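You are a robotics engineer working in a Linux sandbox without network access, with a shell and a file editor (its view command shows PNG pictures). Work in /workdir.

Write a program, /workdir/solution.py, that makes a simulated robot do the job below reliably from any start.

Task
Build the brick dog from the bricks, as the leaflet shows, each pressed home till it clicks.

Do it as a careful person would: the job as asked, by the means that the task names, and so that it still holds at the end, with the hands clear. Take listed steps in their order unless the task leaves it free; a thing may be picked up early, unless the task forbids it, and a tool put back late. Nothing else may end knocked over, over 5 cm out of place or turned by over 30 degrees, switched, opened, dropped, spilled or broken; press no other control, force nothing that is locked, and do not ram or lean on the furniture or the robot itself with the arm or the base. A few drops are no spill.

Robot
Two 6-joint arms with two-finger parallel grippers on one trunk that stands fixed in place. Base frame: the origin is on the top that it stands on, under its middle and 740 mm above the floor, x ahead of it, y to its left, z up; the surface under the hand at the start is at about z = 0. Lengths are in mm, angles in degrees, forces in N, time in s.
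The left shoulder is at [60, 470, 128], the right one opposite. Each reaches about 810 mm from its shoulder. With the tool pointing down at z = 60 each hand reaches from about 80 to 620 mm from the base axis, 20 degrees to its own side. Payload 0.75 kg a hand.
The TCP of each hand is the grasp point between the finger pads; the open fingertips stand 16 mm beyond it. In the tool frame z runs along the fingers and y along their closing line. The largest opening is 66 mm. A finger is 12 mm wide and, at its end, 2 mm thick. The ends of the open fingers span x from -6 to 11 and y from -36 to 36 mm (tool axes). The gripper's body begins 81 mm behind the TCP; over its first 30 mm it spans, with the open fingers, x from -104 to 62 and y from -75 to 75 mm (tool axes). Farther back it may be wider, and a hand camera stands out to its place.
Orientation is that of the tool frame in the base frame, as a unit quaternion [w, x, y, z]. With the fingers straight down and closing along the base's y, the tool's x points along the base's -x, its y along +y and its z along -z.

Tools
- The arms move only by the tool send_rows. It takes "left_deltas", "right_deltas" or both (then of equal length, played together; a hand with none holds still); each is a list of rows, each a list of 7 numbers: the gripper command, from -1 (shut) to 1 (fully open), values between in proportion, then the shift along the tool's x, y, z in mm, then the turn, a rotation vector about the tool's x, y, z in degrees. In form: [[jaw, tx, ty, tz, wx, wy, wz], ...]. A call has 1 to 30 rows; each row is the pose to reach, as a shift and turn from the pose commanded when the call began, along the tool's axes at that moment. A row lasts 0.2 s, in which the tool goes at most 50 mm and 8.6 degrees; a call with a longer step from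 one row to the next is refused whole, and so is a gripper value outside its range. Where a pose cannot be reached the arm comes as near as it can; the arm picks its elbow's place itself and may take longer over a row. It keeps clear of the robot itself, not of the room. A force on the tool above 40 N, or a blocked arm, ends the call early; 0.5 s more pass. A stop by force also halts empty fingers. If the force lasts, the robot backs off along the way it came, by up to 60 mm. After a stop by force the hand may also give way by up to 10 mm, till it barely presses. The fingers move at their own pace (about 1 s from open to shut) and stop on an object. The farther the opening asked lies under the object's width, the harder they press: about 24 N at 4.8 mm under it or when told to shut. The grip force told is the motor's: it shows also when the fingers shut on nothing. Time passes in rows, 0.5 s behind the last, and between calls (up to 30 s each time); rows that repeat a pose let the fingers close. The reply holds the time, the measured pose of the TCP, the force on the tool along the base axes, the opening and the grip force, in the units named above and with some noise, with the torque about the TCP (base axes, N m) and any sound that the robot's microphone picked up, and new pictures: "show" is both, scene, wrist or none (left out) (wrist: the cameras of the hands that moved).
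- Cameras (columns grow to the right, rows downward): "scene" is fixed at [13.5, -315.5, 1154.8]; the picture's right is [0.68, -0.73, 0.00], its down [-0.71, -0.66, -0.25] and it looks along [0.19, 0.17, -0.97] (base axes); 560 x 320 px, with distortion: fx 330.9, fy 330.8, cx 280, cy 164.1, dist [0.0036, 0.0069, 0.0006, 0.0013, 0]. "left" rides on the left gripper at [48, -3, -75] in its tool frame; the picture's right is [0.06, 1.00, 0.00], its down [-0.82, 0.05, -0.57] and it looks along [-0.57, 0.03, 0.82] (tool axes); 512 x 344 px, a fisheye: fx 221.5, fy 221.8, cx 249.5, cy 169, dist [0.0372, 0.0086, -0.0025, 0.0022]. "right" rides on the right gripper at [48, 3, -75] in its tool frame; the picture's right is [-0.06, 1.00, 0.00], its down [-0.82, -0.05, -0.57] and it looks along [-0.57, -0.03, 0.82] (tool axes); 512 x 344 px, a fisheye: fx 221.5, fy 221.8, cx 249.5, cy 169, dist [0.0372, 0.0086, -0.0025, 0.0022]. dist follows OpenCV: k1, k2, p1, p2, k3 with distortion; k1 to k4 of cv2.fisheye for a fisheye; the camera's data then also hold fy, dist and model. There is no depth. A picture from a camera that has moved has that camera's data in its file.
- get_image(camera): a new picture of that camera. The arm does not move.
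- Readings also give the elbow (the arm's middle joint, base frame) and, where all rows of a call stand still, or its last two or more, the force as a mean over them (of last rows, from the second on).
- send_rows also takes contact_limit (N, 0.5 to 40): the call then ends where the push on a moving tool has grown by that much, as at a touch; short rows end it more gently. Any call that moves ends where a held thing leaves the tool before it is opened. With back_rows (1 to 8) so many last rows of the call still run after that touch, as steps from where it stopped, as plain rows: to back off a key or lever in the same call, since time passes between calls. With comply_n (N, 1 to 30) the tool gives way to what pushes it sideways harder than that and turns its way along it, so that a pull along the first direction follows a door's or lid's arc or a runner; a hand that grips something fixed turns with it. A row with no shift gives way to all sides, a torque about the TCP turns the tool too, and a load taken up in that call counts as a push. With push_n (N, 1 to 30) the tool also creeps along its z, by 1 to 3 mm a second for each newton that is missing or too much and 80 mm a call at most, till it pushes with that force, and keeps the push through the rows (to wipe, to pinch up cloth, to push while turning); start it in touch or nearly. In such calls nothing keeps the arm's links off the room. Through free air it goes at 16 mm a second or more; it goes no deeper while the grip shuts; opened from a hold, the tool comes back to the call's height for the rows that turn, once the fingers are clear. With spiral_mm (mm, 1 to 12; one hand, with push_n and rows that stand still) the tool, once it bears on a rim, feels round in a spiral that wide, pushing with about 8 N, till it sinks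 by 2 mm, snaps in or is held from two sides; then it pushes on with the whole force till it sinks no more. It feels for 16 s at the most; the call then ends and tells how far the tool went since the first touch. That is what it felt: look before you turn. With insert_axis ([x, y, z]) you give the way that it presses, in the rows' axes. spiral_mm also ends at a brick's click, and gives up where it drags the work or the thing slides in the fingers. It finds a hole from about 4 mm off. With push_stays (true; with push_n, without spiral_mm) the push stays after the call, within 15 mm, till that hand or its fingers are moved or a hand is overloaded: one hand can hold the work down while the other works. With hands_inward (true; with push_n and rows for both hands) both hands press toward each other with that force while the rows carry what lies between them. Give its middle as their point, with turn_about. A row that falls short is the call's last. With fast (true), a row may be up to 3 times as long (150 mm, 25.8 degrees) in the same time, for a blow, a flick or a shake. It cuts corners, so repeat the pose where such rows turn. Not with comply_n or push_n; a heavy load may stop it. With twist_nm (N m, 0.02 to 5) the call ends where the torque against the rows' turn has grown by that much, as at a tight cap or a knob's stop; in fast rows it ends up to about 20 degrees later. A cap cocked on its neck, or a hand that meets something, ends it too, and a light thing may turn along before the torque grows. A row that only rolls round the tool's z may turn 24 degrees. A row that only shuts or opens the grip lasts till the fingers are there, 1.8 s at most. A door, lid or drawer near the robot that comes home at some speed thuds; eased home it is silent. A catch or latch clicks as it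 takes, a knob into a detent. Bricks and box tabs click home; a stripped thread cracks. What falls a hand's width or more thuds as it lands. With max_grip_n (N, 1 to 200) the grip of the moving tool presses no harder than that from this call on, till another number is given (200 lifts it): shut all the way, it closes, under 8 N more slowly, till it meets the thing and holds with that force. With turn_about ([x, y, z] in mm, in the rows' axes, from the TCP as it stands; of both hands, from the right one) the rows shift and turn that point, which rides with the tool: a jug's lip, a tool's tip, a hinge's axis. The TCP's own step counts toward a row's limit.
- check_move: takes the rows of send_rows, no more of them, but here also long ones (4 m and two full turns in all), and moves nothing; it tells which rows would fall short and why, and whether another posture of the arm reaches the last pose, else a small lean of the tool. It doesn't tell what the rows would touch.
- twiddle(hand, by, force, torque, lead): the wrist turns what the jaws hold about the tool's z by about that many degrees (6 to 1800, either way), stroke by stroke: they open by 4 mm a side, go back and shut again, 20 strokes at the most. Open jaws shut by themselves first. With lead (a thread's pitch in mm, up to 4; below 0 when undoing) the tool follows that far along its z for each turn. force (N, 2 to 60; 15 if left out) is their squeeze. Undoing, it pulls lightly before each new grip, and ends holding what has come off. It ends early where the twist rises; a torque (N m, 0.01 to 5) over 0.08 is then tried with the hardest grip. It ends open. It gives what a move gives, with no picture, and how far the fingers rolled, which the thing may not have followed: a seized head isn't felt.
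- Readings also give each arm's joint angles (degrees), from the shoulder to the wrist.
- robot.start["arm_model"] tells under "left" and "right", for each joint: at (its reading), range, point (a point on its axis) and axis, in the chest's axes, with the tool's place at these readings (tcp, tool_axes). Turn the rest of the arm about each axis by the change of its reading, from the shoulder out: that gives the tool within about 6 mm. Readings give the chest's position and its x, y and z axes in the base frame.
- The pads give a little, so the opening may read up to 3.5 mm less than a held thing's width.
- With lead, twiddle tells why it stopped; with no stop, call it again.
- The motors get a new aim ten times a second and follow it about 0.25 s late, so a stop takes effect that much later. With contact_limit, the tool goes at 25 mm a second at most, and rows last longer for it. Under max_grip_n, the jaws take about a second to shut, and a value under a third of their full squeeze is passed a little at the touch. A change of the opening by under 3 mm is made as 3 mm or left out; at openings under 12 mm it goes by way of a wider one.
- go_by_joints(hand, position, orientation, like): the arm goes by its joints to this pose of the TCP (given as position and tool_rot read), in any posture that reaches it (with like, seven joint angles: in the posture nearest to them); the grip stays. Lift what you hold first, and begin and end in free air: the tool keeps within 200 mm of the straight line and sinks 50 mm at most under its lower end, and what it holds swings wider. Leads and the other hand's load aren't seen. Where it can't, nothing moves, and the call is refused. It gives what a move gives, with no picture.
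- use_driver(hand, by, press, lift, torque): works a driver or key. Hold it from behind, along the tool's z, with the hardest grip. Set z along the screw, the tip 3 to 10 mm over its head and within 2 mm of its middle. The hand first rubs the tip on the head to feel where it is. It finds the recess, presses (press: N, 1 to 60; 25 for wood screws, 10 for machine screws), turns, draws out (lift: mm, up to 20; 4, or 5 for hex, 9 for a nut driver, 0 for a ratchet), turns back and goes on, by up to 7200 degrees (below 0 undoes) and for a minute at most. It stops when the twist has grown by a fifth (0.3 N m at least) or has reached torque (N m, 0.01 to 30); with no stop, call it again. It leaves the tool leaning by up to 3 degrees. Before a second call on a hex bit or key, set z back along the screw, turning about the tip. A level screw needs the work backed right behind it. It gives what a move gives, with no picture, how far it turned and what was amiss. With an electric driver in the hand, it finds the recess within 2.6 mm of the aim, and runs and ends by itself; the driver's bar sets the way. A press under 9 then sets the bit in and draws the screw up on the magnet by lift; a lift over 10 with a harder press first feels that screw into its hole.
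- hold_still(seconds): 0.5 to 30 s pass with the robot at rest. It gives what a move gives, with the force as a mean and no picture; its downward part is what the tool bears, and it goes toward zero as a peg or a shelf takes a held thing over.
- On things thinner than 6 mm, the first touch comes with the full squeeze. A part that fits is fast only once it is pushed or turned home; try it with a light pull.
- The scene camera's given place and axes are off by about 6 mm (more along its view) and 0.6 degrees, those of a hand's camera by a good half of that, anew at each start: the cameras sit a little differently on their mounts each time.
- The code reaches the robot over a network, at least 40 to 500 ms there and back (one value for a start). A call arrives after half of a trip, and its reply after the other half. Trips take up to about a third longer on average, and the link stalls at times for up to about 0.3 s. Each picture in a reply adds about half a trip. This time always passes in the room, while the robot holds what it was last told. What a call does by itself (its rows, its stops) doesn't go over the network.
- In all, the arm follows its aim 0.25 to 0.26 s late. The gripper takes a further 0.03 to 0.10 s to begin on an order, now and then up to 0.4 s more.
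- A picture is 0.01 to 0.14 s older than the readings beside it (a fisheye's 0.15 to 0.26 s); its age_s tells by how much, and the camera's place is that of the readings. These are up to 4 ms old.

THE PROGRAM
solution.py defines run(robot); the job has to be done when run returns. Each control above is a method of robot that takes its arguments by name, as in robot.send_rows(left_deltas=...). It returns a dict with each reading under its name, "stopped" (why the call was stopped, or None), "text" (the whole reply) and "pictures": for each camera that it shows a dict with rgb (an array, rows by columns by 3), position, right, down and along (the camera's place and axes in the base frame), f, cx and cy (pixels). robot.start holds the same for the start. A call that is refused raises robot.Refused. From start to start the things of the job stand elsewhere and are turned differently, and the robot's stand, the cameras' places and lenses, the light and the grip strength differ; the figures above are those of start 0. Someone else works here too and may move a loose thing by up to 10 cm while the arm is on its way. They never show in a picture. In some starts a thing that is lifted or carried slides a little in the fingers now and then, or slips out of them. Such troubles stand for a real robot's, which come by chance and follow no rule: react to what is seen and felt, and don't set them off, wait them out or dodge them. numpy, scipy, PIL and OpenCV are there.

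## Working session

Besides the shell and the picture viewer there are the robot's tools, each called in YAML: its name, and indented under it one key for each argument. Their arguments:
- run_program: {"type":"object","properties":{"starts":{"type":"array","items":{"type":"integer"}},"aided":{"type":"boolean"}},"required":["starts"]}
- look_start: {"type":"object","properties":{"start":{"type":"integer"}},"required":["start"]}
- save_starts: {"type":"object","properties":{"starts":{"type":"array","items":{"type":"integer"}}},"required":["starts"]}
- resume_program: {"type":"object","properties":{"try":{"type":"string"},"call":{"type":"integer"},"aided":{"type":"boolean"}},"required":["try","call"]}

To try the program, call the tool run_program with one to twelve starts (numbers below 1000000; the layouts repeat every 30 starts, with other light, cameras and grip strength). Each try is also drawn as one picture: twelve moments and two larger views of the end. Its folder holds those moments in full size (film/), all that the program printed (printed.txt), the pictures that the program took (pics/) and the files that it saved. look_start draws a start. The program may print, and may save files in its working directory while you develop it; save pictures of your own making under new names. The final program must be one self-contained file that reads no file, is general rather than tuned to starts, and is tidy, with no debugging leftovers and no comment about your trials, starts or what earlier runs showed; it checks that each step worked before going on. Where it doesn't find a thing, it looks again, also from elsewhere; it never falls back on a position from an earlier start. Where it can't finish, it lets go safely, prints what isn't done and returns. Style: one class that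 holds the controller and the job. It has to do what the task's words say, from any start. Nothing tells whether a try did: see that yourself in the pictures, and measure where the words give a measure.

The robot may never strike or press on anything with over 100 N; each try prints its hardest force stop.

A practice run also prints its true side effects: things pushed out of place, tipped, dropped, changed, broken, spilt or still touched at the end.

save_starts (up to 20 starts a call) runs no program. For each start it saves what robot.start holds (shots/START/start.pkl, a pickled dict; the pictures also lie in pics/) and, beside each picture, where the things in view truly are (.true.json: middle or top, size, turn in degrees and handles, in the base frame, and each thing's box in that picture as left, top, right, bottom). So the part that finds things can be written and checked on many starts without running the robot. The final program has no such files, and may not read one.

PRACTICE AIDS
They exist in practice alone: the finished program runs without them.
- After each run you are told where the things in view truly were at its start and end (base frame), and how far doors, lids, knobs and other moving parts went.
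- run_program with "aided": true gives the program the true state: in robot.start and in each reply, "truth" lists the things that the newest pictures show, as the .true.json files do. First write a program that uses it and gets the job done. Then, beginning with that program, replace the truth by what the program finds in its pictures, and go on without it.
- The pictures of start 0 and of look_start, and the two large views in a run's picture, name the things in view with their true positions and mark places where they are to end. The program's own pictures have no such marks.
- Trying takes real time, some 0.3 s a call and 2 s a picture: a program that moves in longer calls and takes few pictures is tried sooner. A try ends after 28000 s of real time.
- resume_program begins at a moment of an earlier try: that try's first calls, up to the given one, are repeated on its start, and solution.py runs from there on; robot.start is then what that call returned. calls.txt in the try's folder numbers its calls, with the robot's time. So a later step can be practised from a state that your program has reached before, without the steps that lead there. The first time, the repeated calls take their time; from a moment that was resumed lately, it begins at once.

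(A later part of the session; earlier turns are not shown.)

```bash
cd /workdir && ls && wc -l src/*.py
```

```text
area.py
bench.py
core.py
cr2.py
crops.py
dbg.py
dd.py
dev.py
dv.py
e.py
e1.py
e2.py
ed.py
edge.py
explib.py
final.py
fmt.py
fr.py
hb.py
hm.py
hv.py
lv.py
mk.sh
mock.py
pf.py
pics
plot.py
prof.py
rect.py
runs
shots
snap.py
solution.py
src
src_ok029
src_ok039
src_old4
src_old5
src_old6
src_old7
start0
t.py
t1.py
t10.py
t11.py
t12.py
t13.py
t14.py
t15.py
t16.py
t17.py
t18.py
t19.py
t2.py
t20.py
t21.py
t22.py
t23.py
t24.py
t25.py
t26.py
t27.py
t28.py
t29.py
t3.py
t30.py
t31.py
t32.py
t33.py
t34.py
t35.py
t36.py
t37.py
t4.py
t5.py
t6.py
t7.py
t8.py
t9.py
tmp
tools.py
tr.py
wall.py
z1.py
z2.py
z3.py
z4.py
z5.py
   165 src/c0.py
   251 src/d0.py
   122 src/dev_tail.py
    27 src/e0.py
    29 src/e1.py
   165 src/g0.py
   471 src/j0.py
   648 src/j1.py
    57 src/k0.py
    49 src/p0.py
    26 src/probe_tail.py
    23 src/r1.py
    11 src/r2.py
    38 src/r3.py
    20 src/r4.py
     8 src/r5.py
    38 src/r6.py
   383 src/v0.py
    33 src/x_drop.py
     7 src/x_ears.py
    20 src/x_probe.py
    16 src/x_top.py
     3 src/z0.py
  2610 total
```

```bash
cd /workdir && cat src/j0.py
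```

```text
# The soft arms. An arm's errors: six joint offsets, the sag of two joints, and a twist each at the tool and at the base.

ARM_SPREAD = np.array([1.5, 1.5, 1.5, 2, 2, 2.5, 1, 1, 0.7, 0.7, 0.7, 0.2, 0.2, 0.3, 2, 2, 2, 0.4, 0.4, 0.5])
ARM_DRIFT = np.r_[0.03, 0.03, 0.04, 0.06, 0.06, 0.06, np.zeros(8), 0.15, 0.15, 0.15, 0, 0, 0]
SIGHT_NOISE = np.diag(np.array([0.15, 0.15, 0.3, 0.12, 0.12, 0.08]) ** 2)
DITHER = np.array([0.3, 0, 0.8, 0.5, 0.5, 0.5])
STIFFNESS = np.array([4900, 4900, 4900, 2500, 2500, 2500])  # N mm per degree
DETOUR = 4.0  # what it is worth, in the planner's costs, to save putting a brick down and taking it anew
SMALLEST_AREA = 350  # square mm; a smaller patch that is wholly in view is a shadow or a glint
MOST_ROWS, MOST_SURVEYS, MOST_ATTEMPTS = 22, 8, 30
SURVEY_ROWS = {'left': (110, 340), 'right': (-110, -320, -500)}
SURVEY_VIEWS = ((290, 6), (330, 24), (230, -8), (230, -30))

def bend(chain, q, errors):
    out = q + errors[:6]
    out[1:3] += errors[6:8] * forward(chain, q)[1][2, 1:3] * 180 / np.pi / 400
    return out

def true_tool(chain, q, errors):
    return from_twist(errors[14:]) @ forward(chain, bend(chain, q, errors))[0] @ from_twist(errors[8:14])

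def slopes(function, x, step=0.01):
    y = function(x)
    return np.array([(function(x + d) - y) / step for d in np.eye(len(x)) * step]).T

def resting_lead(chain, q, rising=0):
    """How far the command has to lead the joints to bear the arm's weight, and the shoulder's friction going up or down."""
    lever = np.abs(forward(chain, q)[1][2, 1:3]) * 180 / np.pi
    return np.array([0, -0.0022 * lever[0] * (1 + 0.55 * rising), -0.0013 * lever[1], 0, 0, 0])

def joint_path(chain, start, goal, pace):
    motions = [forward(chain, q)[1] @ (goal - start) for q in (start, goal)]
    gap, twist = (max(np.linalg.norm(motion[part]) for motion in motions) for part in (slice(3), slice(3, 6)))
    count = int(np.ceil(max(gap / pace, twist / min(7.5, pace / 2)) - 1e-3))
    return list(np.linspace(start, goal, count + 1)[1:])

class Setback(Exception):
    """Something that another attempt may put right."""

class Defeat(Exception):
    """Something that further attempts will not put right."""

class BrickDog:
    """The controller and the job."""

    def __init__(self, robot):
        self.robot, self.steps = robot, leaflet_steps()
        self.state, self.cov = np.zeros(0), np.zeros((0, 0))
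        self.dog, self.dog_seen, self.loose, self.fallen = None, False, [], None
        self.feet, self.walls, self.surveys = [], [], 0
        self.joints = self.clicks = self.pops = 0
        start = robot.start
        chest = pose(start['chest position'], Rotation.from_matrix(np.array(start['chest axes'], float).T).as_matrix())
        self.arms = [Record(hand=hand, side=side, chain=make_chain(start['arm_model'][hand], chest), jaw=1.0, q=None,
                            held=None, exact=False, parked=False, slots=self.add_state(np.zeros(20), ARM_SPREAD))
                     for hand, side in (('left', 1), ('right', -1))]
        self.read(start)
        for arm in self.arms:
            view = make_view(start['pictures'][arm.hand])
            arm.mount = inverse(fit_fingers(view, inverse(view.camera) @ arm.reading, arm.width).T)
            arm.command = arm.q.copy()

    # Belief: one Kalman filter holds the errors of both arms and the places of all things.

    def add_state(self, values, spread):
        slots = len(self.state) + np.arange(len(values))
        self.state, self.cov = np.r_[self.state, values], np.pad(self.cov, (0, len(values)))
        self.cov[slots, slots] = np.square(spread)
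        return slots

    def listen(self, reply):
        """Takes in a reply's sounds: a click makes a joint, a pop undoes one."""
        heard = ' '.join(re.findall('heard:.*', reply.get('text', '')))
        clicks, pops = heard.count('click'), heard.count('pop')
        self.joints, self.clicks, self.pops = self.joints + clicks - pops, self.clicks + clicks, self.pops + pops
        return reply

    def read(self, reply):
        self.pictures = dict(self.listen(reply).get('pictures') or {})
        for arm in self.arms:
            arm.reading = quaternion_pose(reply[arm.hand + '_position'], reply[arm.hand + '_tool_rot'])
            arm.width, arm.push = reply[arm.hand + '_grip_width'], reply[arm.hand + '_wrist_force'][2]
            told = np.array(reply[arm.hand + '_joint angles'], float)[JOINTS]
            q = solve_joints(arm.chain, arm.reading, told)
            q = told if q is None or np.abs(q - told).max() > 1 else q
            if arm.q is not None:
                self.cov[arm.slots, arm.slots] += ARM_DRIFT ** 2 * np.linalg.norm(q - arm.q) / 30
            arm.q = q

    def tool(self, arm, q=None):
        return true_tool(arm.chain, arm.q if q is None else q, self.state[arm.slots])

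    def place_of(self, thing):
        """The thing's frame on the table."""
        x, y, yaw = self.state[thing.slots]
        return flat(x, y, 0, yaw)

    def pose_of(self, thing):
        """The brick's own frame, which differs from its place only where it lies askew."""
        return self.place_of(thing) @ thing.parts[0][1]

    def set_place(self, thing, place, spread=15.0):
        self.state[thing.slots] = [*place[:2, 3], heading(place)]
        self.cov[thing.slots], self.cov[:, thing.slots] = 0, 0
        self.cov[thing.slots, thing.slots] = spread ** 2

    def set_askew(self, thing, T):
        T = raised(T, max(0, -apply(T, hull_points(thing.kind))[:, 2].min()))
        self.set_place(thing, pose(apply(T, mass_centre(thing.kind))), 1.0)
        thing.askew, thing.parts = True, [(shape(thing.kind), inverse(self.place_of(thing)) @ T)]

    def new_thing(self, kind, place):
        thing = Record(kind=kind, parts=[(shape(kind), UPRIGHT)], slots=self.add_state(np.zeros(3), 1), askew=False,
                       known=False, fresh=False, noticed=False, votes={}, misfits={}, detail=0.0, looks=0, banned=set())
        self.set_place(thing, place)
        return thing

    def forget(self, thing):
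        self.loose = [other for other in self.loose if other is not thing]

    def gap_to(self, thing, point):
        return np.linalg.norm(self.state[thing.slots[:2]] - point[:2])

    def prediction(self, arm, thing):
        """Where the camera should see the thing, and how that depends on the belief."""
        def seen(x):
            return inverse(true_tool(arm.chain, arm.q, x[:20]) @ arm.mount) @ flat(x[20], x[21], 0, x[22])
        slots = np.r_[arm.slots, thing.slots]
        T = seen(self.state[slots])
        A = slopes(lambda x: to_twist(inverse(T) @ seen(x)), self.state[slots])
        return Record(T=T, A=A, slots=slots, S=A @ self.cov[np.ix_(slots, slots)] @ A.T)

    def update(self, arm, view, thing, fit):
        """Takes in a fitted pose. One far from the belief means that the thing was moved."""
        if thing.askew:
            self.set_askew(thing, view.camera @ fit.T @ thing.parts[0][1])
            return True
        before = self.state.copy(), self.cov.copy()
        for _ in range(2):
            expected = self.prediction(arm, thing)
            S = expected.S + 2 * np.linalg.inv(fit.H) + SIGHT_NOISE
            surprise = to_twist(inverse(expected.T) @ fit.free)
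            if surprise @ np.linalg.solve(S, surprise) < 36:
                gain = self.cov[:, expected.slots] @ expected.A.T @ np.linalg.inv(S)
                self.state += gain @ surprise
                self.cov -= gain @ S @ gain.T
                view.camera = self.tool(arm) @ arm.mount
                thing.seen = view.camera @ fit.T
                return True
            self.set_place(thing, view.camera @ fit.T)
        self.state, self.cov = before
        return False

    # Seeing

    def look(self, arm):
        picture = self.pictures.pop(arm.hand, None) or self.listen(self.robot.get_image(camera=arm.hand))['pictures'][arm.hand]
        return make_view(picture, self.tool(arm) @ arm.mount)

    def firm_parts(self, thing):
        """The parts whose places are sure: of the dog, only those that have clicked."""
        return thing.parts[:max(self.joints, 0) + 1]

    def covers(self, arm, T, thing=None):
        """What may hide a thing whose pose in the camera's frame is T, in the thing's frame."""
        tool = inverse(T) @ inverse(arm.mount)
        covers = finger_covers(tool, arm.width)
        if arm.held and arm.held is not thing:
            covers.append((shape(arm.held.kind), tool @ arm.grip))
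        if self.dog and self.dog is thing:
            covers += thing.parts[len(self.firm_parts(thing)):]
        elif self.dog:
            dog = tool @ inverse(self.tool(arm)) @ self.place_of(self.dog)
            covers += [(s, dog @ place) for s, place in self.dog.parts[1:]]
        return covers

    def measure(self, arm, view, thing, T, slack=None):
        """Fits the thing from the pose T in the camera's frame; with slack (mm), also from where its colours lie."""
        upright = np.sqrt(np.diag(self.prediction(arm, thing).S)[2:5]) + [0.7, 0.4, 0.4] + 1.5 * thing.askew
        starts, parts = [T], self.firm_parts(thing)
        if slack is not None:
            starts.append(fit_borders(view, T, parts, self.covers(arm, T, thing), (slack, slack, *upright, slack)).T)
        fits = [fit_edges(view, start, parts, self.covers(arm, start, thing), (5, 5, *upright, 5)) for start in starts]
        return max(fits, key=lambda fit: fit.match)

    def sight(self, arm, view, thing, looseness=0.1):
        """Finds a known thing near its believed place."""
        self.cov[thing.slots, thing.slots] += looseness ** 2
        expected = self.prediction(arm, thing)
        fit = self.measure(arm, view, thing, expected.T, 4 + 2 * np.sqrt(expected.S[0, 0] + expected.S[1, 1]))
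        least = 40 if thing is not self.dog else 150 if fit.match > 0.5 else 300
        return fit.match > 0.35 and fit.count > least and self.update(arm, view, thing, fit)

    def check_grip(self, arm, view):
        """Measures how the brick sits in the fingers. It can slide and turn only between the pads."""
        if arm.width < arm.held.width - 6:
            self.lose(arm)
            raise Setback('the brick has left the fingers')
        s = shape(arm.held.kind)
        centre = pose(apply(arm.grip, UP * s.height / 2))
        parts = [(s, inverse(centre) @ arm.grip)]

        def fit_from(x, z, tilt, give):
            guess = centre @ pose((x, 0, z), turn(y=tilt))
            spread = (4 * give, 1, 4 * give, 1, 6 * give, 4 if s.form == 'round' else 1)
            T = inverse(arm.mount) @ guess
            return fit_edges(view, T, parts, self.covers(arm, T, arm.held), spread)
        best = fit_from(0, 0, 0, 0.3)
        for wanted, margin, tilts in ((arm.held.match - 0.05, 0.025, (0, -12, 12)), (0.37, 0.1, range(-84, 85, 14))):
            if best.match < wanted:
                fits = [fit_from(x, z, tilt, 1) for x, z, tilt in product((0, -4, 4), (0, -3, 4), tilts)]
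                other = max(fits, key=lambda fit: fit.match * (fit.count > 0.6 * best.count))
                best = other if other.match > best.match + margin else best
        arm.grip, arm.held.match = arm.mount @ best.T @ parts[0][1], best.match
        return best

    def hidden(self, arm, view, parts=()):
        """The pixels behind the fingers, the held brick and the given parts of the dog."""
        tool = self.tool(arm)
        hulls = [apply(tool, hull) for hull in finger_hulls(arm.width)]
        if arm.held:
            hulls.append(apply(tool @ arm.grip, hull_points(arm.held.kind)))
        return shadow_mask(view, hulls + [apply(self.place_of(self.dog) @ place, hull_points(s.kind)) for s, place in parts])

    def spot_dog(self, arm, view, looseness=0.1):
        if self.dog and is_below(view, self.place_of(self.dog)[:3, 3]) and self.sight(arm, view, self.dog, looseness):
            return True
        guess = plate_guess(view, self.hidden(arm, view))
        if guess is None or guess.share < 0.3 or not is_below(view, np.array([guess.x, guess.y])):
            return False
        dog = self.dog or self.new_thing('base', flat(guess.x, guess.y, 0, guess.yaw))
        known = self.state[dog.slots[2]]
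        yaw = known + wrap(guess.yaw - known, 180)
        fits = [self.measure(arm, view, dog, inverse(view.camera) @ flat(guess.x, guess.y, 0, yaw + half), 15)
                for half in (0, 180)[:len(dog.parts)]]
        fit = max(fits, key=lambda fit: fit.match)
        if fit.match > 0.35 and fit.count > 600 and self.update(arm, view, dog, fit):
            self.dog = dog
            return True
        return False

    def foot(self):
        """The x of the leaflet's foot, once a survey has found it."""
        return self.feet[0][0] if self.feet else None

    def scan(self, arm):
        """Takes a picture and brings the list of loose bricks up to date."""
        view = self.look(arm)
        self.dog_seen |= self.spot_dog(arm, view)
        view.arm, view.hidden = arm, self.hidden(arm, view, self.dog.parts if self.dog else ())
        for thing in self.loose:
            thing.fresh = thing.noticed = False
        for blob in sorted(blobs(view, view.hidden, self.foot()), key=lambda blob: blob.cut):
            self.note_blob(arm, view, blob)
        self.loose = [thing for thing in self.loose if thing.fresh or thing.askew or not self.is_gone(view, thing)]
        return view

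    def is_gone(self, view, thing):
        place = self.place_of(thing)
        others = [body for other in self.loose if other is not thing and (other.fresh or other.known > thing.known)
                  for body in self.solids_of(other)]
        if distances(others + self.fixtures()[1:], apply(place, UP[None] * 6)).min() < (0 if thing.known else 11):
            return True
        uv = project(view, apply(inverse(view.camera) @ place, box_surface([(-8, 8), (-8, 8), (6, 6)], 4)))
        in_view = sample(view.usable * (view.hidden == 0).astype(np.uint8), uv, cv2.INTER_NEAREST).all()
        if thing.noticed or not in_view or not is_below(view, place[:3, 3]):
            return False
        return sample(view.colour[CHANNEL['wood']], uv).mean() > 0.8

    def may_be_brick(self, view, centre):
        near = min(np.linalg.norm((centre - arm.chain.shoulder)[:2]) for arm in self.arms)
        return is_below(view, centre) and centre[0] > -70 and centre[1] > -790 and near < 760 and distances(self.fixtures(), centre[None]).min() > 3

    def note_blob(self, arm, view, blob):
        centre, whole = blob.point, blob.cut < 0.05
        if not self.may_be_brick(view, centre) or (whole and blob.area < SMALLEST_AREA):
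            return
        thing = min((t for t in self.loose if family(t.kind) == blob.colours and not (whole and t.fresh)),
                    key=lambda t: self.gap_to(t, centre), default=None)
        if thing is None or self.gap_to(thing, centre) > (28 if whole and thing.known and not thing.askew else 45):
            thing = self.new_thing(next(k for k in KINDS if KINDS[k][0] in blob.colours and KINDS[k][1] < 4), pose(centre))
            self.loose.append(thing)
        thing.noticed = True
        if not whole or thing.askew:
            return
        upright = np.sqrt(np.diag(self.prediction(arm, thing).S)[2:5]) + [1, 0.5, 0.5]
        guesses = identify(view, blob, self.covers(arm, inverse(view.camera)), (5, 5, *upright, 5))
        thing.detail = max(thing.detail, blob.detail)
        thing.misfits = {kind: min(misfit, thing.misfits.get(kind, np.inf)) for kind, misfit in blob.misfits.items()}
        for kind in {g.kind for g in guesses}:
            lag = guesses[0].score - max(g.score for g in guesses if g.kind == kind)
            thing.votes[kind] = thing.votes.get(kind, 0) + blob.detail ** 4 * np.exp(-2 * lag)
        best = next((g for g in guesses if g.kind == max(thing.votes, key=thing.votes.get)), None)
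        if best is None:
            return
        offset = self.state[thing.slots[2]] - heading(best.place)
        place = best.place @ flat(0, 0, 0, offset - wrap(offset, symmetry(best.kind)))
        if not thing.known or thing.kind != best.kind:
            thing.kind, thing.parts, thing.known = best.kind, [(shape(best.kind), UPRIGHT)], True
            self.set_place(thing, place)
        fit = self.measure(arm, view, thing, inverse(view.camera) @ place)
        thing.fresh = fit.count > 0 and self.update(arm, view, thing, fit)

    # Room to move

    def fixtures(self):
        """The table, the camera's pole, the arms' bases, the walls and the leaflet."""
        solids = [TABLE, solid(UPRIGHT, (POLE, POLE), 2000, POLE), solid(UPRIGHT, (48, 48), 50, 48)]
        for arm in self.arms:
            solids += [solid(flat(*arm.chain.shoulder[:2], 0, yaw), (100, 41), 15) for yaw in (0, 45, 90, 135)]
            solids += [solid(flat(*arm.chain.shoulder[:2], 0, 0), (r, r), top, r) for r, top in ((66, 70), (52, 170))]
        return solids + self.walls + [leaflet_solid(*foot) for foot in self.feet]

    def solids_of(self, thing):
        return [body for s, part in thing.parts for body in part_solids(s, self.place_of(thing) @ part)]

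    def obstacles(self, skip=None, later=()):
        """Everything that the hand has to stay clear of, with the given steps already built."""
        things = [thing for thing in self.loose if thing is not skip and thing.detail > 0] + [self.dog] * bool(self.dog)
        solids = [body for thing in things for body in self.solids_of(thing)]
        solids += [body for step in later for body in part_solids(shape(step.kind), self.place_of(self.dog) @ step.site)]
        return solids + self.fixtures()

    def elbow_room(self, arm, q):
        return distances([TABLE] + self.walls, elbow_of(arm.chain, q)[None]).min() - ELBOW

    def joints_for(self, arm, target, seed=None):
        """Joints that truly bring the hand to a pose, or None if it is too far or the pole or a wall is in the arm's way."""
        errors = self.state[arm.slots]
        target = inverse(from_twist(errors[14:])) @ target @ inverse(from_twist(errors[8:14]))
        span = apply(target, -WRIST * UP) - arm.chain.shoulder
        links = arm.chain.shoulder[:2] + np.linspace(0, 1, 25)[:, None] * span[:2]
        if np.linalg.norm(span) > STRETCH or np.linalg.norm(links, axis=1).min() < POLE + 48:
            return None
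        bent = solve_joints(arm.chain, target, seed)
        if bent is None:
            return None
        q = bent - errors[:6]
        q += bent - bend(arm.chain, q, errors)
        within = (q > arm.chain.limits[:, 0] + 2.5).all() and (q < arm.chain.limits[:, 1] - 2.5).all()
        return q if within and self.elbow_room(arm, q) > 0 else None

    def allowed(self, arm, target, heights=(0,)):
        """Near its own base, asks whether the arm may go to a pose and so far above it, with a little to spare."""
        inward = (arm.chain.shoulder - target[:3, 3]) * [1, 1, 0]
        for height in heights if np.linalg.norm(inward) < 215 else ():
            q = self.joints_for(arm, pose(3 * unit(inward)) @ over(arm.chain.shoulder, target, height))
            if q is None:
                return False
            row = to_twist(inverse(forward(arm.chain, arm.command)[0]) @ forward(arm.chain, q)[0])
            reply = self.listen(self.robot.check_move(**{arm.hand + '_deltas': [[arm.jaw, *row.tolist()]]}))
            if 'no clear posture' in reply['text']:
                return False
        return True

    def reach(self, arm, target, seed=None, pivot=None):
        """Joints for the target, leaning about the pivot as far as the arm's length or its elbow makes it necessary."""
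        pivot = target[:3, 3] if pivot is None else pivot
        outward = unit((pivot - arm.chain.shoulder) * [1, 1, 0])
        for lean in sorted(range(45, -25, -3), key=abs):
            q = self.joints_for(arm, turned_about(target, pivot, turn(*np.cross(outward, UP) * lean)), seed)
            if q is not None:
                return q
        raise Setback('a pose is out of reach')

    # Moving

    def play(self, arm, path, show=False):
        """Sends joint poses as rows. Returns False if the call was cut short."""
        for first in range(0, len(path), MOST_ROWS):
            part = path[first:first + MOST_ROWS]
            back = inverse(forward(arm.chain, arm.command)[0])
            rows = [[arm.jaw, *to_twist(back @ forward(arm.chain, q)[0]).tolist()] for q in part]
            pictures = 'wrist' if show and first + MOST_ROWS >= len(path) else 'none'
            reply = self.robot.send_rows(**{arm.hand + '_deltas': rows}, show=pictures)
            self.read(reply)
            arm.command, arm.parked = part[-1].copy(), False
            if reply['stopped'] or 'out of reach' in reply['text']:
                arm.command, arm.exact = arm.q.copy(), False
                if arm.held and 'left the tool' in reply['text']:
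                    self.lose(arm)
                    raise Setback('the brick has slipped out of the fingers')
                return False
        return True

    def synchronise(self, arm):
        """After a stop the commanded pose is known only roughly; a move by joints sets it anew."""
        q = arm.q + resting_lead(arm.chain, arm.q)
        T = forward(arm.chain, q)[0]
        x, y, z, w = Rotation.from_matrix(T[:3, :3]).as_quat().tolist()
        self.read(self.robot.go_by_joints(hand=arm.hand, position=T[:3, 3].tolist(), orientation=[w, x, y, z],
                                          like=np.insert(q, 2, 0).tolist()))
        arm.command, arm.exact = q, True

    def has_strayed(self, arm, q):
        """Near its force limit the robot may take the measured pose for its command, and doesn't always say so."""
        gap = pose_gap(forward(arm.chain, q)[0], arm.reading)
        strayed = np.linalg.norm(gap[:3]) > 20 or np.linalg.norm(gap[3:]) > 3.5
        if strayed:
            arm.command, arm.exact = arm.q + resting_lead(arm.chain, arm.q), False
        return strayed

    def follow(self, arm, waypoints, pace=35.0, show=False):
        path = [arm.command]
        for last, q in zip([arm.q] + waypoints, waypoints):
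            path += joint_path(arm.chain, path[-1], q + resting_lead(arm.chain, q, np.sign(last[1] - q[1])), pace)
        arm.lead = resting_lead(arm.chain, waypoints[-1], -1)
        if not self.play(arm, path[1:] + path[-1:], show):
            raise Setback('a move was stopped')
        if arm.exact and self.has_strayed(arm, waypoints[-1]):
            raise Setback('the arm is not where it was sent')

    def load_points(self, arm):
        points = hand_points(max(arm.width, (arm.jaw + 1) * OPENING / 2))
        return np.vstack([points, apply(arm.grip, brick_points(arm.held.kind))]) if arm.held else points

    def via(self, arm, q, height, nearest=0, farthest=999, ahead=-999):
        """The pose of q, raised to a height, drawn ahead of the pole and to a distance from the shoulder, if that can be."""
        T = self.tool(arm, q)
        point = np.maximum(T[:3, 3], (ahead, -999, height))
        out = (point - arm.chain.shoulder) * [1, 1, 0]
        point += unit(out) * (np.clip(np.linalg.norm(out), nearest, farthest) - np.linalg.norm(out))
        try:
            return self.reach(arm, pose(point, T[:3, :3]), q)
        except Setback:
            return q

    def route(self, arm, goal):
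        """The lowest way to the goal with room to spare, so that whatever slips falls only a little."""
        def room(q):
            return np.r_[rooms(solids, self.tool(arm, q), points), self.elbow_room(arm, q) + 10]

        def shortfalls(waypoints, wanted):
            path = [q for a, b in zip(waypoints, waypoints[1:]) for q in joint_path(arm.chain, a, b, 25)] + waypoints[-1:]
            least = np.min([room(q) for q in path], 0)
            return (wanted - least).max(), (np.minimum(wanted, 3) - least).max()
        solids, points, best = self.obstacles(), self.load_points(arm), None
        at_ends = [np.minimum(room(q) - 2, 20) for q in (arm.q, goal)]
        on_high = np.minimum(np.min([room(self.via(arm, q, 200)) for q in (arm.q, goal)], 0) - 2, 20)
        for height in (65, 90, 120, 150, 180, 210, 240):
            up, back = ([q] + [self.via(arm, q, h) for h in (height / 2 + 10, height)] for q in (arm.q, goal))
            ends = shortfalls(up, at_ends[0]), shortfalls(back, at_ends[1])
            for bounds in ((200,), (230, 420), (230, 520, 170), (280, 320)):
                across = [up[-1]] + [self.via(arm, q, height, *bounds) for q in (arm.q, goal)] + [back[-1]]
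                short, danger = np.max([*ends, shortfalls(across, on_high)], 0)
                if best is None or short + 3 * max(danger, 0) < best.cost - 1:
                    best = Record(cost=short + 3 * max(danger, 0), danger=danger, waypoints=up[1:] + across[1:3] + back[::-1])
                if best.cost <= 1:
                    return best.waypoints
        if best.danger > 5:
            raise Setback('there is no free way')
        return best.waypoints

    def travel(self, arm, goal, show=True):
        for other in self.arms:
            if other is not arm:
                self.park(other)
        self.go(arm, goal, show)

    def go(self, arm, goal, show=False):
        self.follow(arm, self.route(arm, goal), 28.0 if arm.held else 40.0, show and arm.exact)
        if not arm.exact:
            self.synchronise(arm)
            self.follow(arm, [goal], show=show)

    def park(self, arm):
        if not arm.parked:
            self.go(arm, self.reach(arm, down(280, 450 * arm.side, 230, 0)))
            arm.parked = True
```

```bash
cd /workdir && sed -n 1,330p src/j1.py
```

```text
    # Searching

    def survey(self):
        """Looks over the whole table with both hands."""
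        views, self.surveys = [], self.surveys + 1
        if self.surveys > MOST_SURVEYS:
            raise Defeat('a piece is nowhere to be seen')
        for arm in self.arms[::-1]:
            for row, y in enumerate(SURVEY_ROWS[arm.hand]):
                for x, pitch in SURVEY_VIEWS[::-1 if row % 2 else 1]:
                    self.travel(arm, self.reach(arm, down(x, y, 230, 0) @ pose(rotation=turn(y=-pitch))))
                    views.append((self.scan(arm), arm.q))
        for view, q in views:
            view.camera = self.tool(view.arm, q) @ view.arm.mount
        self.feet = list(sheet_feet([view for view, _ in views]))
        self.walls = wall_solids(*table_corner([view for view, _ in views]))
        self.loose = [t for t in self.loose if t.askew or distances(self.fixtures(), apply(self.place_of(t), UP[None] * 6)).min() > 0]

    def viewpoints(self, centre, heights, twist, arms):
        """Arms and their joints with the hand free over a point."""
        solids = self.obstacles()
        for arm, height, offset in product(arms, heights, (0, 45, -45, 90, -90, 135, -135, 180)):
            bearing = np.degrees(np.arctan2(*(centre - arm.chain.shoulder)[1::-1]))
            try:
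                q = self.reach(arm, down(*centre[:2], height, bearing + offset + twist) @ pose((-10, 0, 0)), pivot=centre)
            except Setback:
                continue
            if clearance(solids, self.tool(arm, q), self.load_points(arm)) > 12 and self.allowed(arm, self.tool(arm, q)):
                yield arm, q

    def look_at(self, centre, heights, twist=0, arms=None):
        """Takes a hand over a point and scans from there. Returns the view, or None if no hand gets there."""
        arms = arms or sorted(self.arms, key=lambda arm: np.linalg.norm(centre - arm.chain.shoulder))
        for arm, q in islice(self.viewpoints(centre, heights, twist, arms), 3):
            try:
                self.travel(arm, q)
                return self.scan(arm)
            except Setback:
                self.withdraw(arm)
        return None

    def find(self, kind):
        """Loose bricks of a kind. Looks closer, and then everywhere again, as long as there is none."""
        def promise(thing):
            spare = sum(other.known and other.kind == thing.kind for other in self.loose) > needed.count(thing.kind)
            doubt = thing.known * (3 if spare else -3 * thing.detail ** 2) - 2.5 * thing.looks
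            return doubt - thing.misfits.get(kind, 5 if thing.misfits else 3.5) - self.gap_to(thing, middle) / 300
        needed, middle = [step.kind for step in self.steps[len(self.dog.parts) - 1:]], self.place_of(self.dog)[:3, 3]
        for least in (-6, -9):
            for _ in range(25):
                found = [thing for thing in self.loose if thing.known and thing.kind == kind]
                if found:
                    return found
                doubtful = max((thing for thing in self.loose if family(thing.kind) == family(kind)), key=promise, default=None)
                if doubtful is None or promise(doubtful) < least:
                    break
                doubtful.looks += 1
                self.look_at(self.place_of(doubtful)[:3, 3], (105, 140, 180, 230), 100 * (doubtful.looks - 1))
            if least == -6:
                self.survey()
        self.note_fall(kind, middle, [])
        raise Setback('the %s stands nowhere on the table' % kind)

    def find_dog(self, arms=None):
        self.dog_seen = False
        for twist in (0, 120, 240) if self.dog else ():
            if not self.dog_seen:
                self.look_at(self.place_of(self.dog)[:3, 3], (230, 260), twist, arms)
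        if not self.dog_seen:
            self.survey()
        if not self.dog_seen:
            raise Setback('the plate is not to be found')

    def note_fall(self, kind, point, others=None, places=()):
        """Notes that a brick lies somewhere near a point, perhaps at one of the places, and which things are not it."""
        others = [thing for thing in self.loose if thing.known] if others is None else others
        self.fallen = Record(kind=kind, point=point * [1, 1, 0], others=others, places=places, ruled_out=[])

    def lose(self, arm):
        self.note_fall(arm.held.kind, self.tool(arm)[:3, 3])
        arm.held = None

    def spot_fallen(self, view, near, radius):
        """Guesses for the fallen brick among the patches of its colour that nothing else accounts for."""
        kind, dog, guesses = self.fallen.kind, self.place_of(self.dog), []
        others = [thing for thing in self.loose if any(thing is other for other in self.fallen.others)]
        hulls = [apply(self.pose_of(thing), hull_points(thing.kind)) for thing in others]
        view.covered = cv2.dilate(self.hidden(view.arm, view, self.dog.parts[1:]) | shadow_mask(view, hulls), np.ones((5, 5)))
        view.covers = self.covers(view.arm, inverse(view.camera))
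        view.covers += [(shape(thing.kind), self.pose_of(thing)) for thing in others if self.gap_to(thing, near) < 100]
        props = self.fixtures()[1:] + [body for thing in others + [self.dog] for body in self.solids_of(thing)]
        for blob in blobs(view, view.covered, self.foot(), sorted({family(kind), (shape(kind).colour,)})):
            centre = blob.point
            if (blob.area < 150 or blob.cut > 0.6 or blob.shares[shape(kind).colour] < 0.12 or not self.may_be_brick(view, centre)
                    or np.linalg.norm((centre - near)[:2]) > radius):
                continue
            levels = {0.0} | {place[2, 3] + s.height + STUD_HEIGHT for s, place in self.dog.parts if distances(
                part_solids(s, dog @ place), on_level(view, blob.centre, place[2, 3] + s.height + 10)).min() < 18}
            may_lean = len(levels) > 1 or distances(props, centre[None]).min() < shape(kind).half.max() + 8
            rival = max((g.fit.match for g in identify(view, blob, view.covers, (5, 5, 2, 1, 1, 5)) if g.kind != kind), default=0)
            guesses += [g for g in fallen_guesses(view, blob, kind, sorted(levels), may_lean) if g.fit.match > rival - 0.03]
        return guesses

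    def confirm(self, guess):
        """Looks at a guess from close by and from three sides. Returns the pose that the pictures bear out best."""
        middle, views, guesses = middle_of(guess), [], [guess]
        for twist in (0, 120, 240):
            view = self.look_at(middle, middle[2] + np.array([85, 115, 150, 190]), twist)
            if view:
                views.append(view)
                guesses += self.spot_fallen(view, middle, 50)
        guesses.sort(key=lambda other: -agreement(views, other))
        guesses = guesses[:1] + [refined(views, other) for other in [guess] + guesses[:15] if views]
        return max(guesses, key=lambda other: agreement(views, other))

    def suspects(self):
        """Guesses for the fallen brick: its likely places, then what shows from high up, near the fall first."""
        point = self.fallen.point
        yield from (Record(kind=self.fallen.kind, place=place, leans=False) for place in self.fallen.places)
        spots = [np.array([x, y, 0.0]) for x in (130, 290, 450, 600) for y in range(-540, 400, 180)]
        for count, spot in enumerate([point] * 3 + sorted(spots, key=lambda spot: np.linalg.norm(spot - point))):
            view = self.look_at(spot, (170, 200, 230, 260), 120 * count * (count < 3))
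            guesses = [g for g in self.spot_fallen(view, spot, 300) if g.fit.match > 0.33] if view else []
            yield from sorted(guesses, key=lambda g: np.linalg.norm(middle_of(g) - point) / 100 - g.score)

    def hunt(self):
        """Finds the brick that fell, however it has come to lie. If no guess is sure, the best one will do."""
        ruled_out, best = self.fallen.ruled_out, Record(worth=2.4, place=None)
        for guess in self.suspects():
            if all(np.linalg.norm((middle_of(guess) - point) * [1, 1, 0.5]) > 25 for point in ruled_out):
                best = max(best, self.confirm(guess), key=lambda other: other.worth)
                ruled_out.append(middle_of(guess))
                if best.worth > 4 and best.match > 0.44:
                    break
        if best.place is None:
            raise Defeat('the %s is nowhere to be seen' % self.fallen.kind)
        self.adopt(best)

    def adopt(self, guess):
        """Enters the fallen brick as found, on the table or wherever it lies."""
        others, self.fallen, step = self.fallen.others, None, self.steps[len(self.dog.parts) - 1]
        self.loose = [thing for thing in self.loose if any(thing is other for other in others)
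                      or family(thing.kind) != family(guess.kind) or self.gap_to(thing, middle_of(guess)) > 30]
        site = self.place_of(self.dog) @ step.site
        gaps = [inverse(site @ flat(0, 0, 0, yaw)) @ guess.place for yaw in range(0, 360, symmetry(step.kind))]
        if guess.kind == step.kind and any(is_engaged(lying_of(step.kind, site, gap), 0.3) and gap[2, 3] > -4 for gap in gaps):
            self.dog.parts.append((shape(step.kind), step.site))
            step.is_on = True
            return
        thing = self.new_thing(guess.kind, guess.place)
        thing.known, thing.detail, thing.votes, thing.others = True, 1.0, {guess.kind: 10.0}, others
        if guess.place[2, 2] < 0.997 or guess.place[2, 3] > 5:
            self.set_askew(thing, guess.place)
        self.loose.append(thing)

    # Planning

    def strain(self, arm, tool, width, solids):
        """How awkward it is to come down to a pose of the hand; infinite if it can't be done."""
        high = self.joints_for(arm, raised(tool, 27))
        q = None if high is None else self.joints_for(arm, tool, high)
        room = -1 if q is None else clearance(solids, raised(tool, 2), hand_points(width + 8))
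        if room < 0.5:
            return np.inf
        stretch = np.linalg.norm(apply(tool, -WRIST * UP) - arm.chain.shoulder)
        return max(0, 4.5 - room) + (max(0, stretch - 560) / 22) ** 2 + (max(0, 230 - stretch) / 40) ** 2 + (abs(q[5]) / 165) ** 4

    def best_site(self, arm, step, held, width, solids):
        """The step's site, turned by the piece's symmetry to suit the hand's pose in the piece's frame."""
        sites = [step.site @ flat(0, 0, 0, yaw) for yaw in range(0, 360, symmetry(step.kind))]
        options = [(self.strain(arm, self.place_of(self.dog) @ site @ held, width, solids), site) for site in sites]
        return min(options, key=lambda option: option[0])

    def is_approachable(self, arm, tool, solids):
        high = over(arm.chain.shoulder, tool, 80)
        return clearance(solids, high, hand_points(OPENING)) > 0 and self.allowed(arm, tool, (0, 30, 55, 80))

    def best_pick(self, thing, solids, step=None, limit=np.inf, place=None):
        """The easiest grasp of a brick, or of it at another place; with a step, one that also sets it there."""
        best, banned = None, thing.banned if place is None else set()
        place = self.pose_of(thing) if place is None else place
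        for way, arm in product(grasps(thing.kind) if place[2, 2] > 0.8 else righting_grasps(thing.kind, tuple(place[2, :3])), self.arms):
            if way.cost >= limit or (step and not way.level) or (arm.hand, way.key) in banned:
                continue
            cost = way.cost + 20 * (place @ way.tool)[2, 1] ** 2 + self.strain(arm, place @ way.tool, way.span, solids)
            if step and cost < limit:
                cost += self.best_site(arm, step, way.held, way.width, solids)[0]
            if cost < limit and not self.is_approachable(arm, place @ way.tool, solids):
                banned.add((arm.hand, way.key))
            elif cost < limit:
                best, limit = Record(thing=thing, arm=arm, way=way, cost=cost), cost
        return best

    def easiest(self, step, solids):
        """What the step costs with the best of all grasps."""
        best = np.inf
        for way, arm in product(grasps(step.kind), self.arms):
            if way.level and way.cost < best:
                best = min(best, way.cost + self.best_site(arm, step, way.held, way.width, solids)[0])
        return best

    def allowance(self, step, solids):
        """What the step may cost before it is better to put the brick down and take it anew."""
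        return self.easiest(step, solids) + DETOUR * (1 + step.relays)

    def plan_pick(self, things, step=None):
        for goal in (step, None) if step else (None,):
            limit = self.allowance(goal, self.obstacles()) if goal else np.inf
            plans = [self.best_pick(thing, self.obstacles(thing), goal, limit) for thing in things]
            if any(plans):
                return min(filter(None, plans), key=lambda plan: plan.cost)
        thing = min(things, key=lambda thing: thing.looks)
        thing.banned, thing.looks = set(), thing.looks + 1
        for other in self.neighbours(thing) if thing.looks > 1 else ():
            plan = self.best_pick(other, self.obstacles(other))
            if plan:
                return plan
        self.look_at(self.place_of(thing)[:3, 3], (140, 180, 230), 50 * thing.looks)
        raise Setback('there is no way to grasp the %s' % thing.kind)

    def neighbours(self, thing):
        """The bricks that may be in the fingers' way, the nearest first."""
        def gap(other):
            return distances(self.solids_of(other), apply(self.pose_of(thing), brick_points(thing.kind))).min()
        return sorted((other for other in self.loose if other.known and other is not thing and gap(other) < 25), key=gap)

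    def free_place(self, arm, step, lie):
        """A place on the table where this arm can put its brick and one arm can take it on to its step."""
        thing, now = arm.held, self.obstacles()
        then = self.obstacles(later=self.steps[len(self.dog.parts) - 1:step.number])
        limit, best = self.allowance(step, then), None
        spots = np.array([(x, y, 5.0) for x in range(90, 440, 20) for y in range(-480, 180, 20)])
        spans = np.array([np.linalg.norm((spots - other.chain.shoulder)[:, :2], axis=1) for other in self.arms])
        site = apply(self.place_of(self.dog), step.site[:3, 3])
        builder = min(self.arms, key=lambda other: np.linalg.norm(site - other.chain.shoulder))
        far = spans[[other is arm or other is builder for other in self.arms]].max(0)
        room = np.minimum(distances([s for s in then if s is not TABLE], spots).min(0), 70 if lie is UPRIGHT else 100)
        worth = room - np.maximum(far - 480, 0) * 0.4 - np.linalg.norm(spots - self.tool(arm)[:3, 3], axis=1) * 0.03
        worth -= 1000 * ((room < 30) | (spans.min(0) < 235) | (np.linalg.norm(spots, axis=1) < 130))
        for rank, k in enumerate(np.argsort(-worth)[:80]):
            for yaw in range(0, 360, 30):
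                place, bound = flat(*spots[k, :2], 0, yaw), best.cost if best else np.inf
                points = apply(place @ lie, brick_points(thing.kind))
                if (k, yaw) in thing.banned or distances([s for s in now if s is not TABLE], points).min() < 14:
                    continue
                cost = self.strain(arm, place @ lie @ inverse(arm.grip), thing.width, now)
                if cost < bound and lie is UPRIGHT and limit < np.inf:
                    plan = self.best_pick(thing, then, step, min(bound - cost, limit), place)
                    cost += plan.cost if plan else limit + 10
                if cost < bound:
                    best = Record(place=place, cost=cost, key=(k, yaw))
            if best and best.cost < limit - DETOUR + 1.5 + 0.5 * rank:
                break
        if best is None:
            raise Setback('there is no free place on the table')
        thing.banned.add(best.key)
        return best.place

    # Fine moves

    def shake_in(self, arm, target, show=False):
        """Comes to rest at a pose. The joints stick, so they are shaken less and less, and their lead is learnt."""
        goal = self.reach(arm, target, arm.q)
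        path = joint_path(arm.chain, arm.command, goal + arm.lead, 6)
        if not self.play(arm, path + [goal + arm.lead + (-1) ** k * (1 - k / 10) * DITHER for k in range(11)], show):
            raise Setback('a move was stopped')
        arm.lead += 0.6 * (goal - arm.q)
        return pose_gap(target, self.tool(arm))

    def settle(self, arm, target, tolerance, tries=4):
        return any((np.abs(self.shake_in(arm, target)[:3]) < tolerance).all() for _ in range(tries))

    def set_jaw(self, arm, width):
        arm.jaw = jaw_for(width)
        self.play(arm, [arm.command] * 2)

    def roomy_opening(self, tool, width, solids):
        room = {extra: clearance(solids, raised(tool, 3), hand_points(width + extra)) for extra in (8, 11, 14, 17)}
        return width + max(room, key=lambda extra: min(room[extra], extra / 2))

    def lift(self, arm, height, show=False, first=25 * UP):
        """Raises the hand, beginning with the shift given."""
        poses = pose(first) @ self.tool(arm), over(arm.chain.shoulder, pose(first * [1, 1, 0]) @ self.tool(arm), height)
        self.follow(arm, [self.reach(arm, T, arm.q) for T in poses], 9, show)

    def withdraw(self, arm):
        """Gets the hand up into free air after something went wrong."""
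        if arm.held and arm.width < arm.held.width - 6:
            self.lose(arm)
        here, higher = (clearance(self.obstacles(), raised(self.tool(arm), z), self.load_points(arm)) for z in (0, 40))
        if self.tool(arm)[2, 3] < 220 and (here < min(15, higher - 2) or not arm.exact):
            self.lift(arm, 40)
        if not arm.held:
            arm.jaw = 1.0

    def press(self, arm, above, first, most, gently=False):
        """Pushes straight down on a brick that stands so far above its seat, harder step by step, then eases off.
        Ends at a sound, where something gives way, or at a force: the first until the studs are in, then the most."""
        start, sounds, force = self.tool(arm), self.clicks + self.pops, 0
        for _ in range(20):
            force = max(force, arm.push)
            depth = start[2, 3] - self.tool(arm)[2, 3]
            goal = self.joints_for(arm, raised(start, -depth), arm.q)
            limit = most if above - depth < 3.4 else first
            if self.clicks + self.pops > sounds or goal is None or depth > above + (0.6 if gently else 2) or arm.push > limit:
                break
            torque = -forward(arm.chain, arm.q)[1][2] * 180 / np.pi * (2.5 if gently else 5)
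            if not self.play(arm, [arm.command + torque / STIFFNESS + 0.5 * (goal - arm.q)]):
                break
        pressed = arm.q
        self.play(arm, joint_path(arm.chain, arm.command, pressed + resting_lead(arm.chain, pressed), 8) or [arm.command])
        arm.exact &= not self.has_strayed(arm, pressed) and max(force, arm.push) < 35
        return force

    def touch_down(self, arm, target, beside):
        """Lands on a pose: all joints but the shoulder are shaken to their last angles just above it, coming from
        beside it, until they are right; then the shoulder alone lowers the hand."""
        goal, start = (self.joints_for(arm, T, arm.q) for T in (target, beside))
        if goal is None or start is None:
            raise Setback('the site is out of reach')
        J = forward(arm.chain, goal)[1]
        rise = np.eye(6)[1] / J[2, 1]
        lead = resting_lead(arm.chain, goal, -1)
        for count in range(8):
            path = [goal + 4 * rise + lead + (1 - k / 10) * ((-1) ** k * DITHER + start - goal) for k in range(11)]
            if not self.play(arm, joint_path(arm.chain, arm.command, path[0], 4)[:-1] + path):
                raise Setback('a move was stopped')
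            height = J[2] @ (arm.q - goal)
            miss = arm.q - goal - height * rise
            if np.linalg.norm(J[:2] @ miss) < 0.45 + 0.04 * count:
```

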